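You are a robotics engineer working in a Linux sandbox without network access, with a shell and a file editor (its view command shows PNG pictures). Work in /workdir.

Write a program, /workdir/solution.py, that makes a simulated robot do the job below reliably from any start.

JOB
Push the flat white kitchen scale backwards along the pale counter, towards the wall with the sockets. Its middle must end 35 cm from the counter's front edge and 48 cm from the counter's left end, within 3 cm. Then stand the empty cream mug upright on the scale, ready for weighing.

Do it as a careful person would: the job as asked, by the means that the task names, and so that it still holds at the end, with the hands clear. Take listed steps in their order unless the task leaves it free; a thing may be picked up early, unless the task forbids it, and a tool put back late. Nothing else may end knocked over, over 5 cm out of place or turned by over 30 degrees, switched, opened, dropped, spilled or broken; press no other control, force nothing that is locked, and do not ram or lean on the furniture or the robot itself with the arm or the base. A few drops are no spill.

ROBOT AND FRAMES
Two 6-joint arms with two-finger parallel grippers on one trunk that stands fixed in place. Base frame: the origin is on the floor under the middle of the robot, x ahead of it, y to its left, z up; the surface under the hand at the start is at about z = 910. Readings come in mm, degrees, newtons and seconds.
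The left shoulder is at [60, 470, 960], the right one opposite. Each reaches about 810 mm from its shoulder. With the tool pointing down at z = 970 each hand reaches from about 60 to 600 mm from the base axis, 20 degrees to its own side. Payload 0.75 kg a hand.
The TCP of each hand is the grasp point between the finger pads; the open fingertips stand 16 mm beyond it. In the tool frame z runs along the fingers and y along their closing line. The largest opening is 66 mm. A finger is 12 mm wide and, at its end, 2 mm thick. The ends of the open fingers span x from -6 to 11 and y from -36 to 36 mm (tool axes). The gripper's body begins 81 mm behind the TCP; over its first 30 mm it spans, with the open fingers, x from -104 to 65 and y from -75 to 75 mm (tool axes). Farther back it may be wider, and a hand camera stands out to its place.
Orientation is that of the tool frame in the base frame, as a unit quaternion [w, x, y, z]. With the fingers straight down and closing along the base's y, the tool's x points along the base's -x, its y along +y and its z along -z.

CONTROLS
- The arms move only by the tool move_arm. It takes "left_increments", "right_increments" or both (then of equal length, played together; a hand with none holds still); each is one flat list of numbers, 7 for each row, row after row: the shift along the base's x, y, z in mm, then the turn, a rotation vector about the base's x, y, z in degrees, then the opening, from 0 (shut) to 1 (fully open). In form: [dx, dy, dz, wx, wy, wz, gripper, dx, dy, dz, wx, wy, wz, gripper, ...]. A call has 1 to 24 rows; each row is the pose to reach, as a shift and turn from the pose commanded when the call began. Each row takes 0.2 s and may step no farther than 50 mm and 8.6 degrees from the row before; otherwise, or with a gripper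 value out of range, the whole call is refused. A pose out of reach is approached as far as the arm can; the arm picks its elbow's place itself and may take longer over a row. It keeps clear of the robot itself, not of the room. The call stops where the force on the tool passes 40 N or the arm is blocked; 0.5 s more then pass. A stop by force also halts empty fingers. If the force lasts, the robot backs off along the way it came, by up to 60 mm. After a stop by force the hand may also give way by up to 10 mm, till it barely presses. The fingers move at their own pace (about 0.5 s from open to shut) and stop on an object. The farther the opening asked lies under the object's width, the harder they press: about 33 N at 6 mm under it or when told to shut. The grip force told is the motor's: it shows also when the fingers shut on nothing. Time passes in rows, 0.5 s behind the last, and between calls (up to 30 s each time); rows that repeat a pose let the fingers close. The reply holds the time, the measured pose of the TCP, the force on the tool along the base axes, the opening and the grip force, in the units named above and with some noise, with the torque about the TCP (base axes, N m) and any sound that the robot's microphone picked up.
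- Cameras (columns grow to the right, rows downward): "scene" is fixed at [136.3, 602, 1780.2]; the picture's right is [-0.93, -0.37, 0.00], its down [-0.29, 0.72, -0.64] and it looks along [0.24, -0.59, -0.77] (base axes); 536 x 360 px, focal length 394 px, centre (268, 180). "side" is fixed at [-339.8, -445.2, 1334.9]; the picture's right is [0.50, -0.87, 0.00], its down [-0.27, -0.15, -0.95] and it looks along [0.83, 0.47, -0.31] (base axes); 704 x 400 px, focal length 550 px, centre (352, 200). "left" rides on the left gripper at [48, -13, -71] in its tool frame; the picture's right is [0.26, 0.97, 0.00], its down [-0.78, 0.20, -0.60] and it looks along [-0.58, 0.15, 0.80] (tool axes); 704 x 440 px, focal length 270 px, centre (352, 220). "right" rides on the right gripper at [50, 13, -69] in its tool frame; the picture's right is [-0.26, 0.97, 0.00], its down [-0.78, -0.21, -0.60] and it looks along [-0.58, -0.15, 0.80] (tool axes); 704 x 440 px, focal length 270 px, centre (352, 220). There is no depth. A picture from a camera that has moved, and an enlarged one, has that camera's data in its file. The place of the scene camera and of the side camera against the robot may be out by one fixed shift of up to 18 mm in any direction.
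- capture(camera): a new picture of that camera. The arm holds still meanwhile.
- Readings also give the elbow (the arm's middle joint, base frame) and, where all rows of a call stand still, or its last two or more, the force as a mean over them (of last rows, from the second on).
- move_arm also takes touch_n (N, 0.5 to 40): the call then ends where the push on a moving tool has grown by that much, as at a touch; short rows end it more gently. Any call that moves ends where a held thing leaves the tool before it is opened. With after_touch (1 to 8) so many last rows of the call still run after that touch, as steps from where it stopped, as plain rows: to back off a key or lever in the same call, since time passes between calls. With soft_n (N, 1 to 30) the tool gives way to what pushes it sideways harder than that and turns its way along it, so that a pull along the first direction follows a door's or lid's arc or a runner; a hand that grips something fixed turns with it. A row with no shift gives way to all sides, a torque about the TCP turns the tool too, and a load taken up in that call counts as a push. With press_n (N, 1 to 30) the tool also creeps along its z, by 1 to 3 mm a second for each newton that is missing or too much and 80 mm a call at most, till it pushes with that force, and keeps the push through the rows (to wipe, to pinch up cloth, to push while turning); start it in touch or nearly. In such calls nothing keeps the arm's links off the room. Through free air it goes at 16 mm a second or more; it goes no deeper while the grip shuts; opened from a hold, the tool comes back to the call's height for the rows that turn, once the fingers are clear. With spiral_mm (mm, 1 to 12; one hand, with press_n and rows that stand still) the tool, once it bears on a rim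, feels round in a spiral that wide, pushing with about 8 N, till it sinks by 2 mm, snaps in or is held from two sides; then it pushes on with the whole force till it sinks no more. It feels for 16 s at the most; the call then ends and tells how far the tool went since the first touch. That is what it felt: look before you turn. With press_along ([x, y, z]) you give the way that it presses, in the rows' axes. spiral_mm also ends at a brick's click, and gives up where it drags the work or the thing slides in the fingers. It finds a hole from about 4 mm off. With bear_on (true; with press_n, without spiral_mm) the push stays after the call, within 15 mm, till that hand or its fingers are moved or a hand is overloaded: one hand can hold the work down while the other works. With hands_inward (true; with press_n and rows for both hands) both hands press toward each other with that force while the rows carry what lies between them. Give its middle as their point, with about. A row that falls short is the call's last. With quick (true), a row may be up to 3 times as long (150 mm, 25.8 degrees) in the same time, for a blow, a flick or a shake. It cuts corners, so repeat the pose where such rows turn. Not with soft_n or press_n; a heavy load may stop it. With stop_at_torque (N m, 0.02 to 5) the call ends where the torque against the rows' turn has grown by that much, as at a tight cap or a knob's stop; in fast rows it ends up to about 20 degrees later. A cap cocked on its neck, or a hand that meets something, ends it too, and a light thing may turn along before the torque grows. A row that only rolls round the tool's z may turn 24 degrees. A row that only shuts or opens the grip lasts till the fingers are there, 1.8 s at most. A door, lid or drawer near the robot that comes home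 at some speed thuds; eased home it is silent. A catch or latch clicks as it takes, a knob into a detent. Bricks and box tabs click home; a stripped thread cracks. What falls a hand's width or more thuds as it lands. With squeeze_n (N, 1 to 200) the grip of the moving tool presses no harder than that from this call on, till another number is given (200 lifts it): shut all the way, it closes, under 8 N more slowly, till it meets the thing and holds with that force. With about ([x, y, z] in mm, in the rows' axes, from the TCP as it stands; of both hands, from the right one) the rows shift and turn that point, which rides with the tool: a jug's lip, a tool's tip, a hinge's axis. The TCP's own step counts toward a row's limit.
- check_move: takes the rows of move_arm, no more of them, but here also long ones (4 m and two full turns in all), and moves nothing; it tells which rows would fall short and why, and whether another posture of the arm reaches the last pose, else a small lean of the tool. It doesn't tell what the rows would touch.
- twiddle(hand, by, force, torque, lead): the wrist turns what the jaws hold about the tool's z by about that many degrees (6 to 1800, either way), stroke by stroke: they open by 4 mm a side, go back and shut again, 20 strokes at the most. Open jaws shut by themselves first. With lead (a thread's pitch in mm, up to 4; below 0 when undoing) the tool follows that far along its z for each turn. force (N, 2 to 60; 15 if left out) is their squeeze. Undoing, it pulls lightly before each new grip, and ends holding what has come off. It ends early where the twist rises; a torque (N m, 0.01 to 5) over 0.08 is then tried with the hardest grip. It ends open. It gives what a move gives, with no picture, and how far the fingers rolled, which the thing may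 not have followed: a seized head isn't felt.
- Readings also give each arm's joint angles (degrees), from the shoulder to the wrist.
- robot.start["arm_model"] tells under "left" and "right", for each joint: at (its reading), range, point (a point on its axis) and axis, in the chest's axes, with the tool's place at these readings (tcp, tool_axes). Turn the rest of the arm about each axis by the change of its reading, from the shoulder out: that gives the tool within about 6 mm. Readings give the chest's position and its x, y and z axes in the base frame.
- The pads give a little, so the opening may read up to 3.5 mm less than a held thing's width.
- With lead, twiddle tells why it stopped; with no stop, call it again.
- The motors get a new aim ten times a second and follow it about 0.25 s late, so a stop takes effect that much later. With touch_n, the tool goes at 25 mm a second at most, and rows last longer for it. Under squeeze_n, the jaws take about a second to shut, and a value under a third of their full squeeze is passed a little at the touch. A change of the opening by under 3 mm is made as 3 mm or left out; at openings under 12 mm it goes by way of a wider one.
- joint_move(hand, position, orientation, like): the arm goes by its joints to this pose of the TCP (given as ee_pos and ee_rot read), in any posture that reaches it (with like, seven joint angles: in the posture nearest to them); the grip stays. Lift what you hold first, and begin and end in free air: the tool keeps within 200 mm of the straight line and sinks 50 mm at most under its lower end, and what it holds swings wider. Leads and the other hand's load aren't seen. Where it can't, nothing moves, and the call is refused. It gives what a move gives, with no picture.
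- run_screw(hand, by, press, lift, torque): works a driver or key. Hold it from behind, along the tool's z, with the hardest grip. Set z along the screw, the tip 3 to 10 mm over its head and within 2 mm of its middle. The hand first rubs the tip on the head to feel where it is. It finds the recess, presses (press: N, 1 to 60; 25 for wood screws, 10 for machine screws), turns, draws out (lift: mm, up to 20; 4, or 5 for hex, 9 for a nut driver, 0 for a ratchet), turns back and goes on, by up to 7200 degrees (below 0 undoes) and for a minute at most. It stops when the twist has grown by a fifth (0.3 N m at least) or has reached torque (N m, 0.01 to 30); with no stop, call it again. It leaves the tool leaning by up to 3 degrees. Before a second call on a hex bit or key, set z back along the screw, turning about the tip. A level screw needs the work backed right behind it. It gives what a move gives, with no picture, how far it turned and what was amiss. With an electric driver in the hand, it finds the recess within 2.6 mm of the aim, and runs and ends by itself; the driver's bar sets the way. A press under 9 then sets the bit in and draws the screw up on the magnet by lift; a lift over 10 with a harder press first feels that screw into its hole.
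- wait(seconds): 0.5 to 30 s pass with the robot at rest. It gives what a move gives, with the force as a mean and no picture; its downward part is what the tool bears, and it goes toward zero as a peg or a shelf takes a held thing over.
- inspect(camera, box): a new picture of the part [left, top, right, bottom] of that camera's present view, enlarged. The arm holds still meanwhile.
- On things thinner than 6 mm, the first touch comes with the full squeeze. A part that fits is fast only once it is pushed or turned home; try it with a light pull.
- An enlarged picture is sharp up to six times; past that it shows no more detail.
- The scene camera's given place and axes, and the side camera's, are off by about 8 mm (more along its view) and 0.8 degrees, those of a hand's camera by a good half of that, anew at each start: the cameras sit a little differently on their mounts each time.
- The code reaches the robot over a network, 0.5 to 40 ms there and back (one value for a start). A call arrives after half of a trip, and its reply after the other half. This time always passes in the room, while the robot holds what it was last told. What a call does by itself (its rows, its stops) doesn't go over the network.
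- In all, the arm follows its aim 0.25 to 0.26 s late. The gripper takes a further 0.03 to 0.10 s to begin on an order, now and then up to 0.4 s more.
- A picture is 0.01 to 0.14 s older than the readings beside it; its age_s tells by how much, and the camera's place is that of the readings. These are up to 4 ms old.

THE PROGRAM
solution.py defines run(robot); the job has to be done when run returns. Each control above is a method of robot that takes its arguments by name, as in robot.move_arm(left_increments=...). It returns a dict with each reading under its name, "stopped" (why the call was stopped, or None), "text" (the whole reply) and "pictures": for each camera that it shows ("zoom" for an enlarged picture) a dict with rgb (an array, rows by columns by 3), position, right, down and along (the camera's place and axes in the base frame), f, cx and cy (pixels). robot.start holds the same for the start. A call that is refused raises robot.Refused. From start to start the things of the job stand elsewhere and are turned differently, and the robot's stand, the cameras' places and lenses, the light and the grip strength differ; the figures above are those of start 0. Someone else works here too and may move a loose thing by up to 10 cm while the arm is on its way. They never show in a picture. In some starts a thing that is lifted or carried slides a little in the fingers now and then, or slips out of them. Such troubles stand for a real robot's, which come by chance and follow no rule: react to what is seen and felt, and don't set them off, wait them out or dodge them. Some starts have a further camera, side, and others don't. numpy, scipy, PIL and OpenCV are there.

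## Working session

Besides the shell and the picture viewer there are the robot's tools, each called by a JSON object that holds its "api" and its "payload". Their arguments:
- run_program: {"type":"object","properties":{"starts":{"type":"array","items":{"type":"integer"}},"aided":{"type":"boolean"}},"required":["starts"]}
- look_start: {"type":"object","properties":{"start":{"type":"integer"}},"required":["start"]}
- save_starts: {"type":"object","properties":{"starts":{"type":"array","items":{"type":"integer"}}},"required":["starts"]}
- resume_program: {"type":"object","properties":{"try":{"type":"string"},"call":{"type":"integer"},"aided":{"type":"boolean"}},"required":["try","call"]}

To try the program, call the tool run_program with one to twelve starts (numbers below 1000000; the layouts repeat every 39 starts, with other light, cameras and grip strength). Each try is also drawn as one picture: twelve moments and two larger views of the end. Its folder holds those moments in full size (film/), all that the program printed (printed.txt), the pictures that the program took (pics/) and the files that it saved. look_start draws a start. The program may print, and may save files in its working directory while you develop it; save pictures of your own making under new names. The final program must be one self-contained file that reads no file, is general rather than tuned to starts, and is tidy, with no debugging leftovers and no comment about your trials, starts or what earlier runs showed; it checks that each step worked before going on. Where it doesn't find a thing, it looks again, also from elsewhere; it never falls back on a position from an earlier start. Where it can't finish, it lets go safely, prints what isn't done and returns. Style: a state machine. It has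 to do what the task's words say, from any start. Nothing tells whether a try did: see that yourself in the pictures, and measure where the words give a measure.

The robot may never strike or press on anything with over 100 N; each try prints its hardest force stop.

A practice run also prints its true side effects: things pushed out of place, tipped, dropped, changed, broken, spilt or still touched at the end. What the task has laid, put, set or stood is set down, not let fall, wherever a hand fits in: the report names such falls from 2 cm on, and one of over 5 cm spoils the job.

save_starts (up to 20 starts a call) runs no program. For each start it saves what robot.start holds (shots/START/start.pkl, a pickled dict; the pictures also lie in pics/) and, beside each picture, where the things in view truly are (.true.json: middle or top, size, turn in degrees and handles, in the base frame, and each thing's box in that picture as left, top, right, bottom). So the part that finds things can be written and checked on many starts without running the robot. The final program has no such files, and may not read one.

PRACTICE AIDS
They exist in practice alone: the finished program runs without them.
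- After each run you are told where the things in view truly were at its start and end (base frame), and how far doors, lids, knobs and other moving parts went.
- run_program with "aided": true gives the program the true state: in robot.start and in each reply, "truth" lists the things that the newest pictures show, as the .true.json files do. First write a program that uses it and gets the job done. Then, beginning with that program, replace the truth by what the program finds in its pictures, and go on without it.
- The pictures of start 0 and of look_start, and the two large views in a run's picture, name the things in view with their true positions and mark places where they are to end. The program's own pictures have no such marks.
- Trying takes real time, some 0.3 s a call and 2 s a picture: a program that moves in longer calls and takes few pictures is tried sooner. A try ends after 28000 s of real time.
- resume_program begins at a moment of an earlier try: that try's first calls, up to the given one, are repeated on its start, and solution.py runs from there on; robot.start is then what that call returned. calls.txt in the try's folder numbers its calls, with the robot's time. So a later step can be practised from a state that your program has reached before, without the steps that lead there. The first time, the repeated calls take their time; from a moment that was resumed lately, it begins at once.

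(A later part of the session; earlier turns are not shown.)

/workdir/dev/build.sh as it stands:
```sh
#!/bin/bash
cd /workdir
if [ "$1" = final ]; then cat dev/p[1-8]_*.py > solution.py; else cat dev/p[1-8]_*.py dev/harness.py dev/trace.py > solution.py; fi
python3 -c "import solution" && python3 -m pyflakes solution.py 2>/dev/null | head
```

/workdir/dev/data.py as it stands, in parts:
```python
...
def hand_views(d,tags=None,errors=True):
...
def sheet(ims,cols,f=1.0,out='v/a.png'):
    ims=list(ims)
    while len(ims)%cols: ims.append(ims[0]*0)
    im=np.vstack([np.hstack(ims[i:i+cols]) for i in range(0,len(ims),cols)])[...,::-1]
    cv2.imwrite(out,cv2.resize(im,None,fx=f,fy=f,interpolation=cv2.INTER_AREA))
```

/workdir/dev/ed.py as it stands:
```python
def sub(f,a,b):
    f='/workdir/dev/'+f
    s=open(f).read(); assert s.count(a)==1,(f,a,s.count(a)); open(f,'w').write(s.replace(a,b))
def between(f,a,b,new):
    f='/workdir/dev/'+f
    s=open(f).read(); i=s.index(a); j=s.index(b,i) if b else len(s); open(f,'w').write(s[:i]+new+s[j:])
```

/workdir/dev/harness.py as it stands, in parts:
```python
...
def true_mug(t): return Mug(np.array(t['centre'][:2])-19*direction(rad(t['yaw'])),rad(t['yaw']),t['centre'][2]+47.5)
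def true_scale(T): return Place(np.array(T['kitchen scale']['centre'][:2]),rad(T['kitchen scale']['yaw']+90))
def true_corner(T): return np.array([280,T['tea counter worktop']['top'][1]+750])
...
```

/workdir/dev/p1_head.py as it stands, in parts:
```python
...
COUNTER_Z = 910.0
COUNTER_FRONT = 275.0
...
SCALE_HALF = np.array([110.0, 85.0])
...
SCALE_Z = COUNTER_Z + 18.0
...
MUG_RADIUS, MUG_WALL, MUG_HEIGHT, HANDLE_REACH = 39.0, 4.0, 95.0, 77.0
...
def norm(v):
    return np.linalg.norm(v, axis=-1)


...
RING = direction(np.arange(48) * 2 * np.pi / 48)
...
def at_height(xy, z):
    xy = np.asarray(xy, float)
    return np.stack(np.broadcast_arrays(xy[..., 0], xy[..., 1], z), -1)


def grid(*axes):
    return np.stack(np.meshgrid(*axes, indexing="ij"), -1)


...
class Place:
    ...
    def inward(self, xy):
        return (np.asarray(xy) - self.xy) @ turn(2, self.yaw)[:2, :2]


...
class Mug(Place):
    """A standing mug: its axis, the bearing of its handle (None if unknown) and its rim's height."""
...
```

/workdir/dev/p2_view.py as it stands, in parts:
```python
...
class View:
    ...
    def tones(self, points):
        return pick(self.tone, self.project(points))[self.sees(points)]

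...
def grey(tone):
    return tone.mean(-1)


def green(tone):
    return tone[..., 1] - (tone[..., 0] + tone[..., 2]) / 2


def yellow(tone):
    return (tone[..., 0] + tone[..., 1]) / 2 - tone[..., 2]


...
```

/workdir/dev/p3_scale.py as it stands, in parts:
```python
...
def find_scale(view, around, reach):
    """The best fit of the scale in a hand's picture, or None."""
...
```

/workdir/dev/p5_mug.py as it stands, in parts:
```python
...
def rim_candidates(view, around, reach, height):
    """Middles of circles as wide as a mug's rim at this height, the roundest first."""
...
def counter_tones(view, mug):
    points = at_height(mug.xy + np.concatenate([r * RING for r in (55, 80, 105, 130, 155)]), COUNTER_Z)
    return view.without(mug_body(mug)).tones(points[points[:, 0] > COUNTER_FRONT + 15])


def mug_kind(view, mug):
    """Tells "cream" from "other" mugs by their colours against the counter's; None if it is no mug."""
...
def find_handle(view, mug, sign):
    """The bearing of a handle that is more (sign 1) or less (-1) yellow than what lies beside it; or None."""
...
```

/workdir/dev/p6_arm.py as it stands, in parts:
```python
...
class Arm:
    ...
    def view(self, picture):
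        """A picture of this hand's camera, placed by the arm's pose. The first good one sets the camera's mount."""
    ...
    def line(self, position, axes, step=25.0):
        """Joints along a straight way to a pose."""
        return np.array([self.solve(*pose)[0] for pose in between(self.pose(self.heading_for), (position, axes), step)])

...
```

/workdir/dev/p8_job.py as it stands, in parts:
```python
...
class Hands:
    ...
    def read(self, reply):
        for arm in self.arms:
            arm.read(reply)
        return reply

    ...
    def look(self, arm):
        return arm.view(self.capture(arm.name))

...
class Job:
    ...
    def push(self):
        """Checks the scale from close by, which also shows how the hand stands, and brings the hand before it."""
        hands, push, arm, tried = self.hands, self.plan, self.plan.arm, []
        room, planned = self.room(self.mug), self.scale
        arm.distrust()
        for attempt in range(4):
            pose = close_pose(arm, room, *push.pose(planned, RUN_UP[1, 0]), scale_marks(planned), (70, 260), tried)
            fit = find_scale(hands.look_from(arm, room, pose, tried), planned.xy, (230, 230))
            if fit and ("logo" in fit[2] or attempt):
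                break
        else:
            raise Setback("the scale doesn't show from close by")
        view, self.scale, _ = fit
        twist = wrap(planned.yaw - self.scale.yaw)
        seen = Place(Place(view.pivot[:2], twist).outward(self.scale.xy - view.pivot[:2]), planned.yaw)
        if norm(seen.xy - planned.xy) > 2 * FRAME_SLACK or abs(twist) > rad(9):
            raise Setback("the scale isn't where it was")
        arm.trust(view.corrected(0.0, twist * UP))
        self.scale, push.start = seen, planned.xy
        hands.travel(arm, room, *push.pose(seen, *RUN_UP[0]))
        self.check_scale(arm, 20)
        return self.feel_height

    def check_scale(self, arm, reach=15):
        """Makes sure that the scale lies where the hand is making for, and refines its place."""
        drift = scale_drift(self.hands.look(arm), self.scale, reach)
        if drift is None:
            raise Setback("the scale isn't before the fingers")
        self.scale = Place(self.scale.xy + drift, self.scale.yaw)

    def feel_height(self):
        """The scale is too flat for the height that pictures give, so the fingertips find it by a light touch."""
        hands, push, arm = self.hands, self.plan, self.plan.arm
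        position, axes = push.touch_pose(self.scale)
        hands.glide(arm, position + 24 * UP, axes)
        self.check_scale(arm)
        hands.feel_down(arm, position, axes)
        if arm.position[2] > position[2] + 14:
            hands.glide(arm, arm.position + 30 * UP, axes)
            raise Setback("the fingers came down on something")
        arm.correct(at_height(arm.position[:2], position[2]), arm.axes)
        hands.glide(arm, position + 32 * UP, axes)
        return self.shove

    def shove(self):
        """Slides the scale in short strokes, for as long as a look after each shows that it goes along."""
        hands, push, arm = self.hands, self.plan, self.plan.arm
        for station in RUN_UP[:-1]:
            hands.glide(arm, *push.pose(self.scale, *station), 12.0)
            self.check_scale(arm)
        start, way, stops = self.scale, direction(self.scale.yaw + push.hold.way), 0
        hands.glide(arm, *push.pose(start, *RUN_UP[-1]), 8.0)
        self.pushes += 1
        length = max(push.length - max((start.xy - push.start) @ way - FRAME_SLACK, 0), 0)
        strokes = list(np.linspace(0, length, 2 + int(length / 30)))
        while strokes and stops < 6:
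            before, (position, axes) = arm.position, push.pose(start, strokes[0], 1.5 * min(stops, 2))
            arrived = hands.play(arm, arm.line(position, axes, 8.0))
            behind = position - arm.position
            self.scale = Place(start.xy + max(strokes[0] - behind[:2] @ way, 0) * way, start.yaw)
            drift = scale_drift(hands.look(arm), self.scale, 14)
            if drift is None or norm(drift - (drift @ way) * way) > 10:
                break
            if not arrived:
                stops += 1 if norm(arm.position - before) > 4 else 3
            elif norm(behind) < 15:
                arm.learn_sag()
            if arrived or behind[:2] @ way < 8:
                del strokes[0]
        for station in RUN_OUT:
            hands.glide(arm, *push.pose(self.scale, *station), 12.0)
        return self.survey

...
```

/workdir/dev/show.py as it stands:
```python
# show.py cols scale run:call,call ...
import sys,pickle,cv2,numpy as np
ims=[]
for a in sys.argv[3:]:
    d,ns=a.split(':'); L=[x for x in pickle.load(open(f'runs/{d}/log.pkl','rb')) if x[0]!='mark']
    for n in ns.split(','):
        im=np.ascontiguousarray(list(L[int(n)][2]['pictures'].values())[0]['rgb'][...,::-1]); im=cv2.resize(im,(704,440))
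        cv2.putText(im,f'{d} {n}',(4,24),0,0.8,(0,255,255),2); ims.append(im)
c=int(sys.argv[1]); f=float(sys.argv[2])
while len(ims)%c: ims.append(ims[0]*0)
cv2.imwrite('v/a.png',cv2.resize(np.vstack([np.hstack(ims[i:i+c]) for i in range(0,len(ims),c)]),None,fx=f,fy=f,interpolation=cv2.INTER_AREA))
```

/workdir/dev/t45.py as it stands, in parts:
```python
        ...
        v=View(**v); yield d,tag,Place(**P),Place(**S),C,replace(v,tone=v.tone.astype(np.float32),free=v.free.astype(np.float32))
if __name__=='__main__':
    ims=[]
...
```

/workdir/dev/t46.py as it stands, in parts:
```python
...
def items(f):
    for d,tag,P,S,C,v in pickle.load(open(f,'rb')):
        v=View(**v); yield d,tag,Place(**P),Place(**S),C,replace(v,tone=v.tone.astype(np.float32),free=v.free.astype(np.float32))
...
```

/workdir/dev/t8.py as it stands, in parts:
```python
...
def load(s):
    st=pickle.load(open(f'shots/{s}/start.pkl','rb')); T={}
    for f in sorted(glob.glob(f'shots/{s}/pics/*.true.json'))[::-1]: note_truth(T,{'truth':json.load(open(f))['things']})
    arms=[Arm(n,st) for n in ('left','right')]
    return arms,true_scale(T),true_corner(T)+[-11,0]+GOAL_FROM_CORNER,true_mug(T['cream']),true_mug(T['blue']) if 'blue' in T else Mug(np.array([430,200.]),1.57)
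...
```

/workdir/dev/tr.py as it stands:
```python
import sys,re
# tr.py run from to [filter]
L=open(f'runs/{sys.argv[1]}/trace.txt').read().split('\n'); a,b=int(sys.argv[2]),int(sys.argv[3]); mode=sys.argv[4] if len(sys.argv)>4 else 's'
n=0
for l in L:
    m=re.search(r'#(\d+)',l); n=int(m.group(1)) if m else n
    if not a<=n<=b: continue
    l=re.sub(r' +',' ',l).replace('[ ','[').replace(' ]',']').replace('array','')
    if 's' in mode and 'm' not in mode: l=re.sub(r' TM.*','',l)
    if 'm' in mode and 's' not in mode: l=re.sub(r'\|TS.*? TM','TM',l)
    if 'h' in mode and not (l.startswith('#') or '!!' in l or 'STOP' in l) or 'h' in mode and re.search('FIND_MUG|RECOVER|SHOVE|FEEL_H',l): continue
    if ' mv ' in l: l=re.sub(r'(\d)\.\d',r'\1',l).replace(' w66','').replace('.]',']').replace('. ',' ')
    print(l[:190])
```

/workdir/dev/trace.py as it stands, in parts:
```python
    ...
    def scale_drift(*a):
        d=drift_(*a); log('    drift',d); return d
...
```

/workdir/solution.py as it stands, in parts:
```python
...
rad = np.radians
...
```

```bash
cd /workdir; python3 dev/tr.py 014_start42 0 300 hm | cut -c1-170; echo; python3 dev/tr.py 014_start52 0 300 h | grep -E "PUSH|PICK|!!|STOP" | cut -c1-150; echo; for s in 39 43 50 56 41 44 47 48 58 51; do echo -n "$s: "; grep -E "^#.*(PUSH|PICK_UP)|STOP" runs/014_start$s/trace.txt | sed -E 's/^#[0-9]+ [0-9]+s //; s/\|.*//; s/.*STOP.*/STOP/; s/PUSH (.)[a-z]+ hold/\1/; s/ tilt/t/; s/ len/L/; s/ top0//; s/PICK_UP (.)[a-z]+ s.?. (t[0-9]+).*/[\1 \2]/' | tr '\n' ' '; echo; done
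```

```text
#0 0s SEARCH TM[302.6 31.7] z910.0 t0
#7 11s SURVEY TM[302.6 31.7] z910.0 t0
#17 30s CHOOSE miss[229. 62.8] others[([431.5, 219.2])] lit5 TM[302.6 31.7] z910.0 t0 d[5.9 1.4]0
#17 30s PUSH right hold0 tilt18 len119 top1 TM[302.6 31.7] z910.0 t0 d[5.9 1.4]0
#48 69s SURVEY TM[302.6 31.7] z910.0 t0 d[5.9 1.4]0
#57 89s CHOOSE miss[108. 61.9] others[([437.5, 224.4])] lit13 TM[302.6 31.7] z910.0 t0 d[2.9 9.7]-3
#57 89s PUSH right hold42 tilt18 len124 top0 TM[302.6 31.7] z910.0 t0 d[2.9 9.7]-3
#91 128s SURVEY TM[302.6 31.7] z910.0 t0 d[2.9 9.7]-3
#98 146s CHOOSE miss[0.3 -1.3] others[([440.5, 222.])] lit170 TM[302.6 31.7] z910.0 t0 d[10.4 7.3]0
#98 146s PICK_UP right s1 t42 h48 turn0 to[627.5 -130.2]1023.0 TM[302.6 31.7] z910.0 t0 d[10.4 7.3]0
#107 165s CARRY TM[302.4 33.1] z910.0 t1 d[3.3 -11.]-2
#122 177s SET_DOWN TM[625.5 -123.6] z938.0 t3 d[-13.7 1.8]-1
#128 185s SURVEY TM[624.5 -121.6] z928.0 t0 d[3. -8.6]-1
 !! Setback("the cream mug isn't to be seen standing")
#144 217s SURVEY TM[624.5 -121.6] z928.0 t0 d[3. -8.6]-1
 !! Setback("the cream mug isn't to be seen standing")
#160 242s SURVEY TM[624.5 -121.6] z928.0 t0 d[3. -8.6]-1
#166 254s CHOOSE miss[5. -11.3] others[([583. , -306.8]), ([439. , 193.1])] lit300 TM[624.5 -121.6] z928.0 t0 d[8. -6.8]-1
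#167 258s END TM[624.5 -121.6] z928.0 t0 d[8. -6.8]-1

#13 24s PICK_UP left s-1 t6 h-126 turn0 to[345. 172.4]1005.0 |TS[439. -67.]0 d[1.6 -1.7]0.4 TM[456.4 94.9] z910.0 t0 d[0.6 -0.9]0
#41 85s PUSH left hold-66 tilt24 len80 top0 |TS[439. -67.]0 d[1.2 -1.9]0.3 TM[348.6 171.] z910.0 t0 d[-1.1 -0.7]-6
#74 128s PUSH right hold0 tilt18 len134 top0 |TS[493. -127.]0 d[2.5 -1.1]0.1 TM[348.6 171.] z910.0 t0 d[0.4 1.5]-6
#107 170s PUSH left hold-54 tilt42 len14 top0 |TS[575. -119.]-1 d[0.7 -0.2]0.4 TM[348.6 171.] z910.0 t0 d[-1.1 1.7]-3
#136 211s PUSH right hold0 tilt18 len43 top0 |TS[583. -124.]-1 d[2.2 -1.3]-0.1 TM[348.6 171.] z910.0 t0 d[0.4 -1.4]-3
#167 252s PICK_UP left s-1 t6 h-126 turn0 to[345. 65.1]1005.0 |TS[629. -122.]-1 d[2.5 -3.7]-0.2 TM[348.6 171.] z910.0 t0 d[0.4 -1.1]0
#193 301s PICK_UP right s1 t42 h48 turn0 to[623.7 -134.9]1023.0 |TS[629. -122.]-1 d[5. -6.7]-0.5 TM[345. 59.3] z910.0 t0 d[5.5 -2.6]-1

39: r42t18L92  r42t18L151  r42t18L72  [r t33] 
43: r0t18L140  r-30t18L92  r0t18L51  [r t42] 
50: r-42t0L46  r0t18L118  [r t39] 
56: r30t42L71  r30t42L71  [l t48] 
41: l-54t30L110  r0t18L122  [l t12] [r t36] 
44: r0t18L183 top1  r36t18L204 top1  r42t18L71  [r t36] 
47: r-30t18L144 top1  r-30t18L18  r0t18L106  [l t15] [r t42] 
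48: r0t18L119 top1  r42t18L203 top1  r42t18L71  [r t33] 
58: r48t18L181  r48t18L81  r48t18L74  [r t33] 
51: r30t18L211 top1  r54t18L211 top1  r-36t24L16  [r t36] 
```

```bash
cd /workdir; python3 dev/tr.py 014_start42 128 170 m | grep pic | cut -c1-30 | tr '\n' ' '; python3 dev/tr.py 014_start42 92 98 m | grep pic | cut -c1-30 | tr '\n' ' '; python3 dev/tr.py 014_start52 74 107 s | grep -E "drift|pic" | tail -14; python3 dev/tr.py 014_start56 0 50 s | tail -32
```

```text
 #132 pic left TM[624.5 -121.6  #134 pic left TM[624.5 -121.6  #136 pic left TM[624.5 -121.6  #138 pic left TM[624.5 -121.6  #140 pic left TM[624.5 -121.6  #142 pic left TM[624.5 -121.6  #144 pic left TM[624.5 -121.6  #146 pic left TM[624.5 -121.6  #149 pic left TM[624.5 -121.6  #152 pic left TM[624.5 -121.6  #154 pic left TM[624.5 -121.6  #156 pic left TM[624.5 -121.6  #158 pic left TM[624.5 -121.6  #160 pic left TM[624.5 -121.6  #162 pic left TM[624.5 -121.6  #164 pic left TM[624.5 -121.6  #166 pic left TM[624.5 -121.6  #96 pic left TM[302.6 31.7] z  #98 pic left TM[302.6 31.7] z  drift [-2. 1.]
 #90 pic right |TS[493. -127.]0 d[9.5 -4.1]0.1
 drift [-2. -2.]
 #92 pic right |TS[493. -127.]0 d[7.5 -6.1]0.1
 drift [-1. 2.]
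 #95 pic right |TS[493. -127.]0 d[6.5 -4.1]0.1
 drift [-1. -0.]
 #97 pic right |TS[516. -125.]0 d[5.1 -6.]0.1
 drift [-1. 4.]
 #99 pic right |TS[550. -123.]0 d[4.5 -8.]0.1
 drift [-1. 5.]
 #101 pic right |TS[574. -119.]-1 d[4.6 -12.]1.1
 drift [-2. 11.]
 #107 pic left |TS[575. -119.]-1 d[3.6 -12.]1.1
#27 44s SURVEY |TS[559. 47.]0 d[18.9 3.5]0.2
 #31 pic left |TS[559. 47.]0 d[18.9 3.5]0.2
 trust l dP[0. 0. -0.] dA[0.5 0.2 0.9] tw[-2. 3. 1.8] tcp[0. -0. -2.6] calTrue
#31 55s FIND_MUG |TS[559. 47.]0 d[6.8 -6.1]0.2
#31 55s CHOOSE miss[67.4 21.2] others[([479.5, 445.3])] lit0 |TS[559. 47.]0 d[6.8 -6.1]0.2
#31 55s PUSH right hold30 tilt42 len71 top0 |TS[559. 47.]0 d[6.8 -6.1]0.2
 #32 mv l at[266 481 1136] err[-3 1 -3] F[8 1 9] w65 
 #33 mv r at[428 -64 1065] err[6 -6 -12] F[-9 -12 -3] w65 BIG sag[-1 -0 1 0 -0 -1] 
 #34 mv r at[420 -59 1035] err[-1 -1 -1] F[0 1 5] w65 
 #35 pic right |TS[559. 47.]0 d[6.8 -6.1]0.2
 trust r dP[0. 0. 5.8] dA[-2.7 -2.6 2.8] tw[-2.7 -2.6 2.8] tcp[0. 0. 5.8] calTrue
 #36 mv r at[433 -47 973] err[0 0 -0] F[-9 -13 -1] w65 
 #37 pic right |TS[559. 47.]0 d[5.9 -4.]0.2
 drift [3.1 2.]
#37 71s FEEL_HEIGHT |TS[559. 47.]0 d[9. -2.]0.2
 #38 mv r at[445 -40 950] err[1 -2 -0] F[-9 -13 0] w65 
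 #39 pic right |TS[559. 47.]0 d[9. -2.]0.2
 drift [2. 1.3]
 #40 mv r at[442 -37 939] err[-2 0 0] F[1 1 5] w65 
 #41 mv r at[446 -38 933] err[1 -1 1] F[-0 1 7] w65 
 #42 mv r at[446 -38 933] err[2 -0 9] F[-3 1 16] w65 
 #43 mv r at[447 -38 933] err[0 -0 -0] F[-4 -4 5] w65 
 #44 mv r at[444 -35 957] err[0 2 -2] F[-0 -0 -9] w65 
#44 78s SHOVE |TS[559. 47.]0 d[11. -0.6]0.2
 #45 mv r at[437 -45 973] err[-0 -0 -0] F[12 15 -2] w65 
 #46 pic right |TS[559. 47.]0 d[11. -0.6]0.2
 drift [-10.9 -6.6]
 #47 mv r at[437 -42 947] err[0 -0 2] F[2 1 6] w65 
 #48 pic right |TS[559. 47.]0 d[0. -7.3]0.2
 drift [-1.9 -0.2]
 #49 mv r at[443 -33 934] err[-0 0 1] F[-9 -12 1] w65 
 #50 mv r at[455 -24 931] err[2 -1 -0] F[-10 -14 -1] w65 
```

```bash
cd /workdir; python3 dev/show.py 3 0.8 014_start42:132,134,136,138,162,166; python3 dev/tr.py 014_start56 50 60 s | head -20;  python3 dev/tr.py 014_start56 0 27 s | tail -16
```

```text
 #50 mv r at[455 -24 931] err[2 -1 -0] F[-10 -14 -1] w65 
 #51 pic right |TS[559. 47.]0 d[-0.5 -7.]0.2
 drift [-3.8 -0.7]
 #52 mv r at[472 -14 927] err[-3 1 -4] F[-15 -16 -1] w65 
 #53 pic right |TS[571. 51.]0 d[6. -4.2]0.2
 drift [-11.7 -2.5]
 #54 mv r at[498 -7 931] err[0 0 -0] F[-16 -18 -4] w65 
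 #55 pic right |TS[597. 58.]0 d[5.2 -1.9]0.2
 drift [0.5 0.3]
 #56 mv r at[520 1 929] err[0 0 -1] F[-17 -18 -3] w65 
 #57 pic right |TS[620. 65.]-1 d[4. -1.]1.2
 drift [-4.4 -1.4]
 #58 mv r at[514 -6 953] err[1 -0 -0] F[15 19 -2] w65 
 #59 mv r at[498 -19 981] err[-0 0 1] F[15 17 -1] w65 
#59 89s SURVEY |TS[620. 65.]-1 d[4. -1.]1.2
#18 36s FEEL_HEIGHT |TS[559. 47.]0 d[15. 1.5]0.2
 #19 mv r at[451 -34 954] err[1 0 2] F[-9 -13 1] w65 
 #20 pic right |TS[559. 47.]0 d[15. 1.5]0.2
 drift [3.9 2.]
 #21 mv r at[448 -35 938] err[-2 -1 -1] F[0 2 5] w65 
 #22 mv r at[450 -33 938] err[0 0 6] F[-11 -13 5] w65 
 #23 mv r at[451 -33 937] err[1 1 13] F[-2 3 16] w65 
 #24 mv r at[451 -33 937] err[0 -0 0] F[1 3 6] w65 
 #25 mv r at[450 -33 957] err[0 0 -2] F[-0 0 -9] w65 
#25 43s SHOVE |TS[559. 47.]0 d[18.9 3.5]0.2
 #26 mv r at[446 -41 972] err[0 -0 -1] F[10 15 -3] w65 
 #27 pic right |TS[559. 47.]0 d[18.9 3.5]0.2
 drift None
 !! Setback("the scale isn't before the fingers")
#27 44s RECOVER |TS[559. 47.]0 d[18.9 3.5]0.2
#27 44s SURVEY |TS[559. 47.]0 d[18.9 3.5]0.2
```

View /workdir/v/a.png

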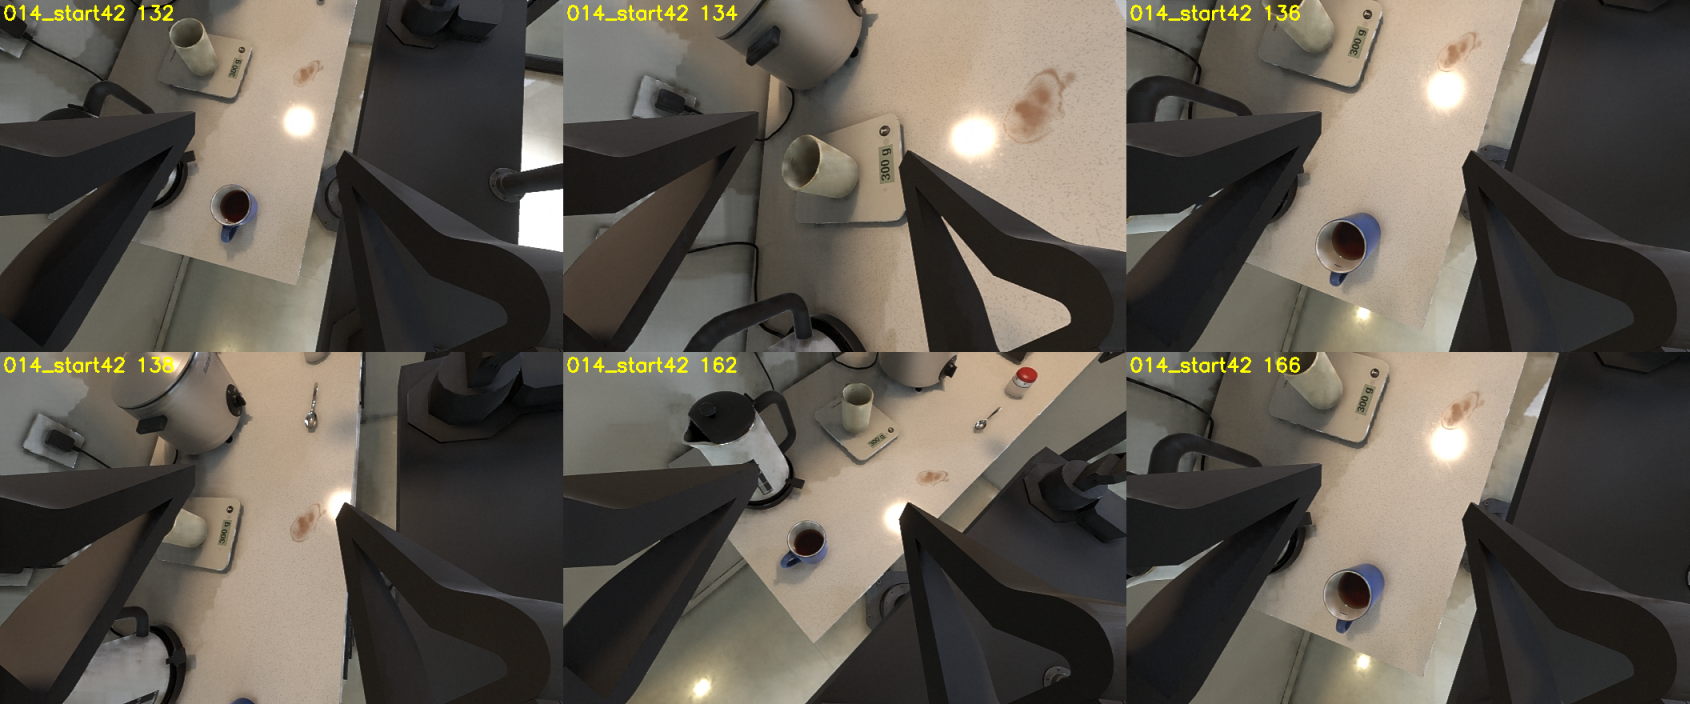

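```bash
cd /workdir; cat > dev/t49.py <<'EOF'
exec(open('dev/data.py').read())
def feats(view,mug):
    around = counter_tones(view, mug)
    inside = view.tones(at_height(mug.xy + np.concatenate([r * RING for r in (24, 28, 32)]), mug.rim))
    outside = view.tones(at_height(mug.xy + MUG_RADIUS * RING, [[mug.rim - 4], [mug.rim - 25], [mug.rim - 50]]))
    if min(len(around), len(inside), len(outside)) < 20: return None
    return dict(around=around,inside=inside,outside=outside)
out=[]
for d in sorted(sum([glob.glob(f'runs/{r}_*') for r in sys.argv[2:]],[])):
    for tag,a,v,rgb,T in hand_views(d,('search','survey','find_mug')):
        if 'kitchen scale' not in T: continue
        S=true_scale(T); fit=find_scale(v,S.xy,(80,80))
        if fit: v,P,_=fit; off=P.xy-S.xy
        else: P=S; off=np.zeros(2)
        for rim,middle,extent in ((COUNTER_Z+MUG_HEIGHT,np.array([COUNTER_FRONT+230,v.position[1]]),(230,480)),(SCALE_Z+MUG_HEIGHT,P.xy,(70,70))):
            for score,xy in rim_candidates(v,middle,extent,rim):
                stands=(np.abs(P.inward(xy))<SCALE_HALF).all()==(rim>COUNTER_Z+MUG_HEIGHT)
                if score<0.3 or not stands: continue
                m=Mug(xy,None,rim); f=feats(v,m)
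                if not f: continue
                lab='none'
                for k in('cream','blue'):
                    if k in T:
                        M=true_mug(T[k]); e=norm(M.xy+off-xy)
                        if e<35 and abs(M.rim-rim)<9: lab=k
                        elif e<75 and lab=='none': lab='near'+k
                out.append(dict(run=d[5:],n=a.n,lab=lab,score=score,xy=xy,rim=rim,kind=mug_kind(v,m),fit=bool(fit),G=true_corner(T)[1]-480,**f))
pickle.dump(out,open(sys.argv[1],'wb')); print(len(out))
EOF
(OMP_NUM_THREADS=1 python3 dev/t49.py /tmp/k1.pkl 011 012 010 > /tmp/k1.txt 2>&1 &); OMP_NUM_THREADS=1 timeout 560 python3 dev/t49.py /tmp/k2.pkl 013 014; sleep 5; cat /tmp/k1.txt
```

```text
1965
```

```bash
cd /workdir; sleep 30; cat /tmp/k1.txt; cat > dev/t50.py <<'EOF'
exec(open('dev/data.py').read())
import matplotlib; matplotlib.use('Agg'); import matplotlib.pyplot as plt
D=sum([pickle.load(open(f,'rb')) for f in glob.glob('/tmp/k[0-9].pkl')],[])
from collections import Counter
for c in D:
    a,i,o=c['around'],c['inside'],c['outside']
    c['creamy']=np.percentile(yellow(i),25)-np.median(yellow(a)); c['bluish']=np.median(yellow(a))-np.percentile(yellow(o),8)
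    c['shaded']=np.median(grey(a))-np.median(grey(i)); c['greeny']=np.percentile(green(i),25)-np.median(green(a))
    c['greeno']=np.percentile(green(o),25)-np.median(green(a))
if __name__=='__main__':
  print(sorted(Counter((c['lab'],str(c['kind']),bool(c['rim']>1010)) for c in D if c['score']>0.5).items()))
  print(sorted(Counter((c['lab'],str(c['kind']),bool(c['rim']>1010)) for c in D if c['score']<=0.5 and c['lab'] in('cream','blue')).items()))
  fig,ax=plt.subplots(2,3,figsize=(18,10))
  for r,hi in enumerate((False,True)):
    for k,(X,Y) in enumerate((('creamy','greeny'),('bluish','greeno'),('shaded','score'))):
        for lab,col in (('none','k'),('nearcream','orange'),('nearblue','c'),('blue','b'),('cream','r')):
            E=[c for c in D if c['lab']==lab and (c['rim']>1010)==hi and c['score']>0.5]
            ax[r,k].scatter([c[X] for c in E],[c[Y] for c in E],c=col,s=8)
        ax[r,k].set_xlabel(X); ax[r,k].set_ylabel(Y); ax[r,k].grid()
  plt.tight_layout(); plt.savefig('v/a.png',dpi=85)
EOF
python3 dev/t50.py
```

```text
2377Traceback (most recent call last):
  File "/workdir/dev/t50.py", line 2, in <module>
    import matplotlib; matplotlib.use('Agg'); import matplotlib.pyplot as plt
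    ^^^^^^^^^^^^^^^^^
ModuleNotFoundError: No module named 'matplotlib'
```

```bash
cd /workdir; python3 - <<'EOF'
s=open('dev/t50.py').read()
s=s.replace("import matplotlib; matplotlib.use('Agg'); import matplotlib.pyplot as plt\n","")
s=s[:s.index("  fig,ax=")]+'''  ims=[]
  RG=dict(creamy=(-.2,.35),greeny=(-.08,.14),bluish=(-.25,.4),greeno=(-.08,.14),shaded=(-.5,1.5),score=(.5,1))
  for hi in (False,True):
    for X,Y in (('creamy','greeny'),('bluish','greeno'),('shaded','score')):
        im=np.full((420,520,3),255,np.uint8); u=lambda x:int(np.clip((x-RG[X][0])/(RG[X][1]-RG[X][0]),0,1)*500+10); w=lambda y:int(410-np.clip((y-RG[Y][0])/(RG[Y][1]-RG[Y][0]),0,1)*400)
        for x in np.arange(-1,1.6,.05 if X!='shaded' else .25): cv2.line(im,(u(x),0),(u(x),420),(120,)*3 if abs(x)<1e-6 else (220,)*3)
        for y in np.arange(-1,1.1,.02 if Y!='score' else .1): cv2.line(im,(0,w(y)),(520,w(y)),(120,)*3 if abs(y)<1e-6 else (220,)*3)
        for lab,col in (('none',(0,0,0)),('nearcream',(255,160,0)),('nearblue',(0,200,200)),('blue',(0,0,255)),('cream',(255,0,0))):
            for c in D:
                if c['lab']==lab and (c['rim']>1010)==hi and c['score']>0.5: cv2.circle(im,(u(c[X]),w(c[Y])),2,col,-1)
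        cv2.putText(im,f'{X} {Y} {hi}',(12,20),0,.6,(0,120,0),1); ims.append(im)
  sheet(ims,3)
'''
open('dev/t50.py','w').write(s)
EOF
python3 dev/t50.py
```

```text
[(('blue', 'None', False), 168), (('blue', 'other', False), 375), (('cream', 'None', False), 23), (('cream', 'None', True), 17), (('cream', 'cream', False), 398), (('cream', 'cream', True), 83), (('cream', 'other', False), 5), (('nearblue', 'None', False), 78), (('nearblue', 'other', False), 7), (('nearcream', 'None', False), 149), (('nearcream', 'None', True), 5), (('nearcream', 'cream', False), 8), (('nearcream', 'cream', True), 1), (('nearcream', 'other', False), 2), (('none', 'None', False), 392), (('none', 'None', True), 45), (('none', 'cream', False), 2), (('none', 'cream', True), 4), (('none', 'other', False), 5)]
[(('blue', 'None', False), 16), (('blue', 'other', False), 16), (('cream', 'None', False), 24), (('cream', 'None', True), 3), (('cream', 'cream', False), 24), (('cream', 'cream', True), 5), (('cream', 'other', False), 6), (('cream', 'other', True), 1)]
```

View /workdir/v/a.png

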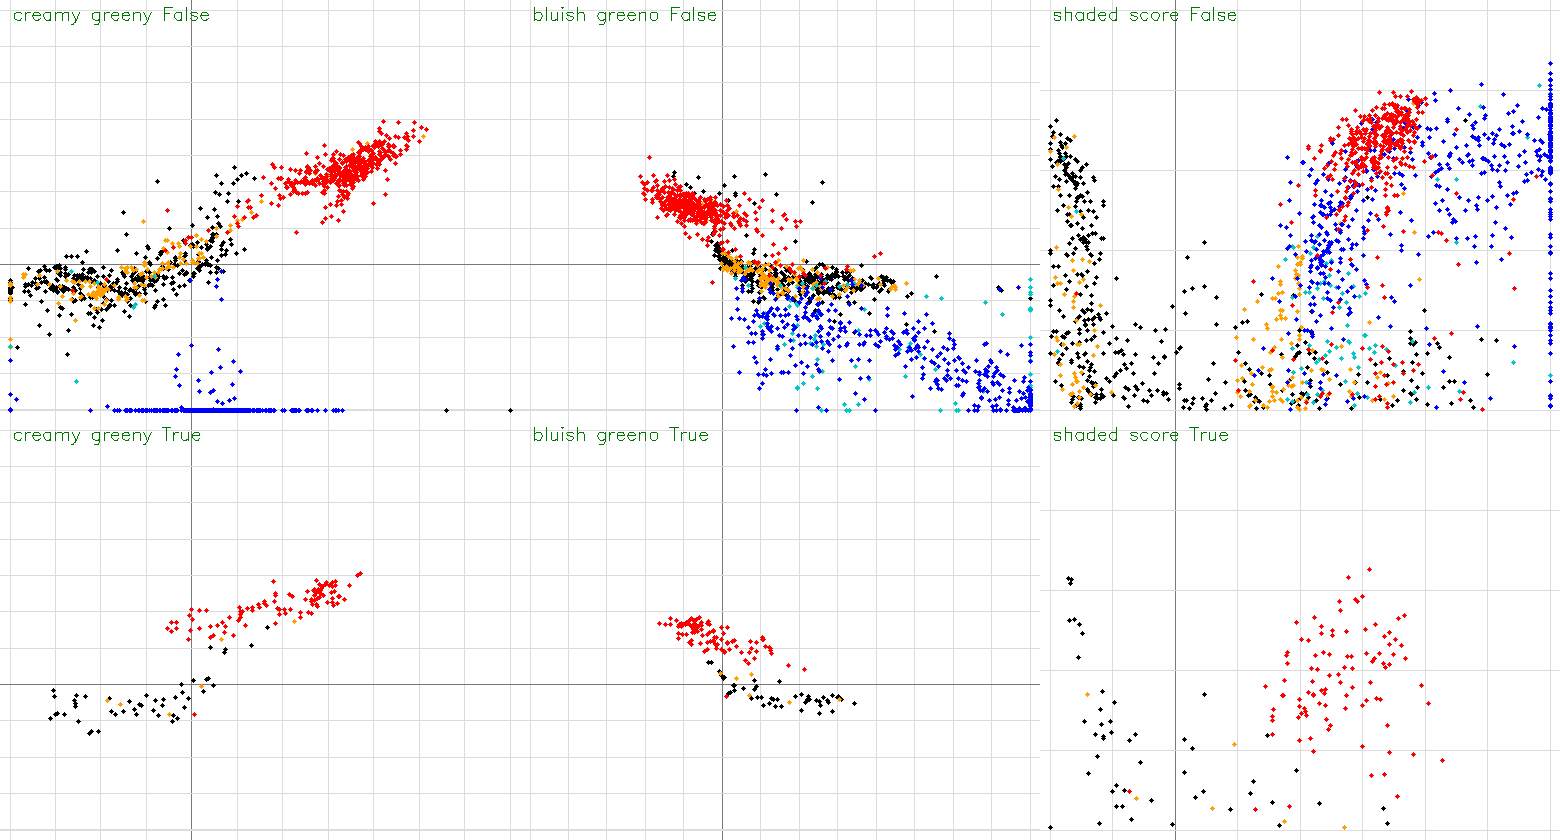

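```bash
cd /workdir; cat > dev/t51.py <<'EOF'
exec(open('dev/t50.py').read().split("if __name__")[0])
def kind(c):
    if c['shaded']<0.3: return None
    if c['greeny']>0.02 and (c['creamy']>0.065 or c['rim']>1010): return 'cream'
    if c['greeny']<-0.04 and c['bluish']>0.02 and c['greeno']<-0.005: return 'other'
print(sorted(Counter((c['lab'],str(kind(c)),bool(c['rim']>1010)) for c in D if c['score']>0.5).items()))
for c in D:
    k=kind(c)
    if c['score']>0.5 and (k=='cream' and c['lab'] not in('cream',) or k=='other' and c['lab'] not in('blue','nearblue') or k is None and c['lab']=='cream' and c['score']>0.6):
        print(c['run'],c['n'],c['lab'],k,c['fit'],(c['xy']-[0,c['G']]).round(),c['rim'],' '.join(f'{x}{c[x]:.3f}' for x in('score','creamy','greeny','bluish','greeno','shaded')))
EOF
python3 dev/t51.py
```

```text
[(('blue', 'None', False), 9), (('blue', 'other', False), 534), (('cream', 'None', False), 22), (('cream', 'None', True), 1), (('cream', 'cream', False), 404), (('cream', 'cream', True), 99), (('nearblue', 'None', False), 7), (('nearblue', 'other', False), 78), (('nearcream', 'None', False), 151), (('nearcream', 'None', True), 5), (('nearcream', 'cream', False), 8), (('nearcream', 'cream', True), 1), (('none', 'None', False), 395), (('none', 'None', True), 47), (('none', 'cream', True), 2), (('none', 'other', False), 4)]
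013_start42 26 cream None True [312. 183.] 1005.0 score0.630 creamy-0.027 greeny0.030 bluish0.198 greeno0.005 shaded0.472
013_start42 160 none other True [379. 325.] 1005.0 score0.765 creamy-0.709 greeny-0.100 bluish0.751 greeno-0.019 shaded0.768
014_start42 158 none other True [ 373. -425.] 1005.0 score0.537 creamy0.387 greeny-0.504 bluish0.091 greeno-0.010 shaded0.945
014_start43 7 nearcream cream True [388. 248.] 1005.0 score0.884 creamy0.136 greeny0.050 bluish-0.016 greeno0.031 shaded0.952
014_start48 21 nearcream cream True [406. 238.] 1005.0 score0.519 creamy0.066 greeny0.029 bluish0.000 greeno0.006 shaded0.610
014_start48 134 none other True [372. 375.] 1005.0 score0.862 creamy0.058 greeny-0.088 bluish0.276 greeno-0.037 shaded1.163
014_start51 123 none cream True [582.  37.] 1023.0 score0.505 creamy0.065 greeny0.022 bluish-0.014 greeno0.012 shaded0.418
010_start13 11 nearcream cream True [480. 166.] 1005.0 score0.722 creamy0.254 greeny0.071 bluish-0.085 greeno0.038 shaded0.958
010_start13 210 none cream True [572.  42.] 1023.0 score0.533 creamy0.083 greeny0.031 bluish-0.018 greeno0.012 shaded0.578
012_start13 199 nearcream cream False [578.  23.] 1023.0 score0.510 creamy0.113 greeny0.035 bluish-0.002 greeno0.006 shaded0.440
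012_start15 6 none other True [ 418. -310.] 1005.0 score0.535 creamy0.280 greeny-0.400 bluish0.067 greeno-0.010 shaded0.721
012_start15 11 nearcream cream False [416. 151.] 1005.0 score0.771 creamy0.177 greeny0.063 bluish-0.026 greeno0.033 shaded0.915
012_start15 15 nearcream cream False [426. 160.] 1005.0 score0.664 creamy0.193 greeny0.067 bluish-0.015 greeno0.035 shaded0.980
012_start15 17 nearcream cream False [346. 173.] 1005.0 score0.733 creamy0.152 greeny0.047 bluish-0.021 greeno0.024 shaded0.662
012_start15 19 nearcream cream False [362. 166.] 1005.0 score0.836 creamy0.150 greeny0.049 bluish0.018 greeno0.029 shaded0.855
012_start2 11 cream None True [427. 244.] 1005.0 score0.646 creamy-0.131 greeny-0.014 bluish0.132 greeno-0.010 shaded-0.393
012_start9 119 nearcream cream True [460. 206.] 1005.0 score0.513 creamy0.077 greeny0.035 bluish0.004 greeno0.006 shaded0.839
```

```bash
cd /workdir; cat > /tmp/e6.py <<'EOF'
import sys; sys.path.insert(0,'dev')
from ed import *
between('p5_mug.py','    creamy = np.percentile(yellow(inside), 25)','def find_handle(',
'''    if np.median(grey(inside)) > np.median(grey(around)) - 0.25:
        return None
    yellower, greener = (np.percentile(tint(inside), 25) - np.median(tint(around)) for tint in (yellow, green))
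    if greener > 0.02 and (yellower > 0.065 or mug.rim > COUNTER_Z + MUG_HEIGHT):
        return "cream"
    blue = np.percentile(yellow(outside), 8) < np.median(yellow(around)) - (0.02 if greener < -0.04 else 0.15)
    return "other" if blue and np.percentile(green(outside), 25) < np.median(green(around)) - (0.005 if greener < -0.04 else 0.025) else None


''')
EOF
python3 /tmp/e6.py; cat > dev/t52.py <<'EOF'
exec(open('dev/t50.py').read().split("if __name__")[0])
from collections import defaultdict
def mk(rule):
    P=defaultdict(list)
    for c in D: P[c['run'],c['n']].append(c)
    cnt=Counter(); bad=[]
    for key,cs in P.items():
        found=[]
        for c in cs:
            k=rule(c) if c['score']>0.5 else None
            if k and all(norm(c['xy']-o['xy'])>66 for _,o in found): found.append((k,c))
        for kind in('cream','other'):
            f=[c for k,c in found if k==kind]
            if f: cnt[kind,f[0]['lab']]+=1
    print(sorted(cnt.items()))
mk(lambda c:c['kind'])
def r(c,s):
    if c['shaded']<0.25: return None
    if c['greeny']>0.02 and (c['creamy']>0.065 or c['rim']>1010): return 'cream'
    if c['score']>s and (c['greeny']<-0.04 or c['bluish']>0.13 and c['greeno']<-0.02): return 'other'
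for s in(0.5,0.55,0.6,0.65): mk(lambda c:r(c,s))
EOF
python3 dev/t52.py
```

```text
[(('cream', 'cream'), 468), (('cream', 'nearcream'), 6), (('cream', 'none'), 4), (('other', 'blue'), 375), (('other', 'nearblue'), 5), (('other', 'nearcream'), 1), (('other', 'none'), 4)]
[(('cream', 'cream'), 493), (('cream', 'nearcream'), 6), (('other', 'blue'), 410), (('other', 'nearblue'), 31), (('other', 'none'), 5)]
[(('cream', 'cream'), 493), (('cream', 'nearcream'), 6), (('other', 'blue'), 399), (('other', 'nearblue'), 24), (('other', 'none'), 3)]
[(('cream', 'cream'), 493), (('cream', 'nearcream'), 6), (('other', 'blue'), 393), (('other', 'nearblue'), 14), (('other', 'none'), 2)]
[(('cream', 'cream'), 493), (('cream', 'nearcream'), 6), (('other', 'blue'), 383), (('other', 'nearblue'), 11), (('other', 'none'), 2)]
```

```bash
cd /workdir; cat >> dev/t52.py <<'EOF'
print()
def r2(c,b,g):
    if c['shaded']<0.25: return None
    if c['greeny']>0.02 and (c['creamy']>0.065 or c['rim']>1010): return 'cream'
    if c['creamy']>-0.08 and c['bluish']>b and c['greeny']<g: return 'other'
for b,g in((0.13,0.0),(0.13,-0.02),(0.11,-0.02)): mk(lambda c:r2(c,b,g))
EOF
python3 dev/t52.py | tail -3; cat > /tmp/e6.py <<'EOF'
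import sys; sys.path.insert(0,'dev')
from ed import *
between('p5_mug.py','    creamy = np.percentile(yellow(inside), 25)' if 'creamy = np' in open('dev/p5_mug.py').read() else '    if np.median(grey(inside)) >','def find_handle(',
'''    if np.median(grey(inside)) > np.median(grey(around)) - 0.25:
        return None
    yellower, greener = (np.percentile(tint(inside), 25) - np.median(tint(around)) for tint in (yellow, green))
    if greener > 0.02 and (yellower > 0.065 or mug.rim > COUNTER_Z + MUG_HEIGHT):
        return "cream"
    bluer = np.median(yellow(around)) - np.percentile(yellow(outside), 8)
    return "other" if greener < -0.02 and yellower > -0.08 and bluer > 0.13 else None


''')
sub('p8_job.py','''        self.check_scale(arm, 20)
        return self.feel_height

    def check_scale(self, arm, reach=15):''','''        self.check_scale(arm)
        return self.feel_height

    def check_scale(self, arm):''')
sub('p8_job.py','scale_drift(self.hands.look(arm), self.scale, reach)','scale_drift(self.hands.look(arm), self.scale, 20)')
sub('p8_job.py','scale_drift(hands.look(arm), self.scale, 14)','scale_drift(hands.look(arm), self.scale, 16)')
EOF
python3 /tmp/e6.py; cat > dev/t53.py <<'EOF'
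exec(open('dev/data.py').read())
from collections import Counter
cnt=Counter()
for d in sorted(sum([glob.glob(f'runs/{r}_*') for r in sys.argv[1:]],[])):
    for tag,a,v,rgb,T in hand_views(d,('pick_up',)):
        M=true_mug(T['cream']); c=rim_candidates(v,M.xy,(30,30),M.rim)
        if not c: cnt['nocand']+=1; continue
        k=mug_kind(v,replace(M,xy=c[0][1])); cnt[str(k),bool(c[0][0]>0.4)]+=1
        if k!='cream': print(d[5:],a.n,k,round(c[0][0],2),end='; ')
print(cnt)
EOF
python3 dev/t53.py 013 014; grep -h "drift" runs/014_*/trace.txt | wc -l
```

```text
[(('cream', 'cream'), 493), (('cream', 'nearcream'), 6), (('other', 'blue'), 375), (('other', 'nearblue'), 5), (('other', 'none'), 4)]
[(('cream', 'cream'), 493), (('cream', 'nearcream'), 6), (('other', 'blue'), 372), (('other', 'nearblue'), 5), (('other', 'none'), 1)]
[(('cream', 'cream'), 493), (('cream', 'nearcream'), 6), (('other', 'blue'), 390), (('other', 'nearblue'), 6), (('other', 'none'), 1)]
013_start40 119 None 0.8; 013_start40 143 None 0.78; 013_start40 145 None 0.66; 013_start45 25 None 0.8; 013_start45 120 None 0.8; 013_start45 122 None 0.72; 013_start46 85 None 0.69; 013_start46 87 None 0.57; 013_start55 85 None 0.63; 013_start56 134 None 0.76; 013_start56 136 None 0.63; 014_start42 105 None 0.53; 014_start44 103 None 0.8; 014_start44 105 None 0.65; 014_start51 97 None 0.62; 014_start56 66 None 0.6; 014_start56 68 None 0.65; Counter({('cream', True): 54, ('None', True): 17})
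238
```

```bash
cd /workdir; dev/build.sh; cat >> solution.py <<'EOF'
_holds=scale_holds
def scale_holds():
    return [replace(h,cost=h.cost+6*(rad(5)<abs(h.yaw)<rad(85))) for h in _holds()]
EOF
cat > dev/sum.sh <<'EOF'
#!/bin/bash
for d in runs/$1_*; do echo -n "${d#*start}: "; grep -E "^#.*(PUSH|PICK_UP|END)|STOP|!!" $d/trace.txt | sed -E 's/^#[0-9]+ [0-9]+s //; s/END.*/./; s/\|.*//; s/.*STOP.*/STOP/; s/PUSH (.)[a-z]+ hold/\1/; s/ tilt/t/; s/ len/L/; s/ top0//; s/ top1/^/; s/PICK_UP (.)[a-z]+ s.?. (t[0-9]+).*/[\1 \2]/; s/ *!! Setback\(.(.*).\)/<\1>/' | tr '\n' ' ' | tr -s ' '; echo; done
EOF
chmod +x dev/sum.sh
```

```text
(no output)
```

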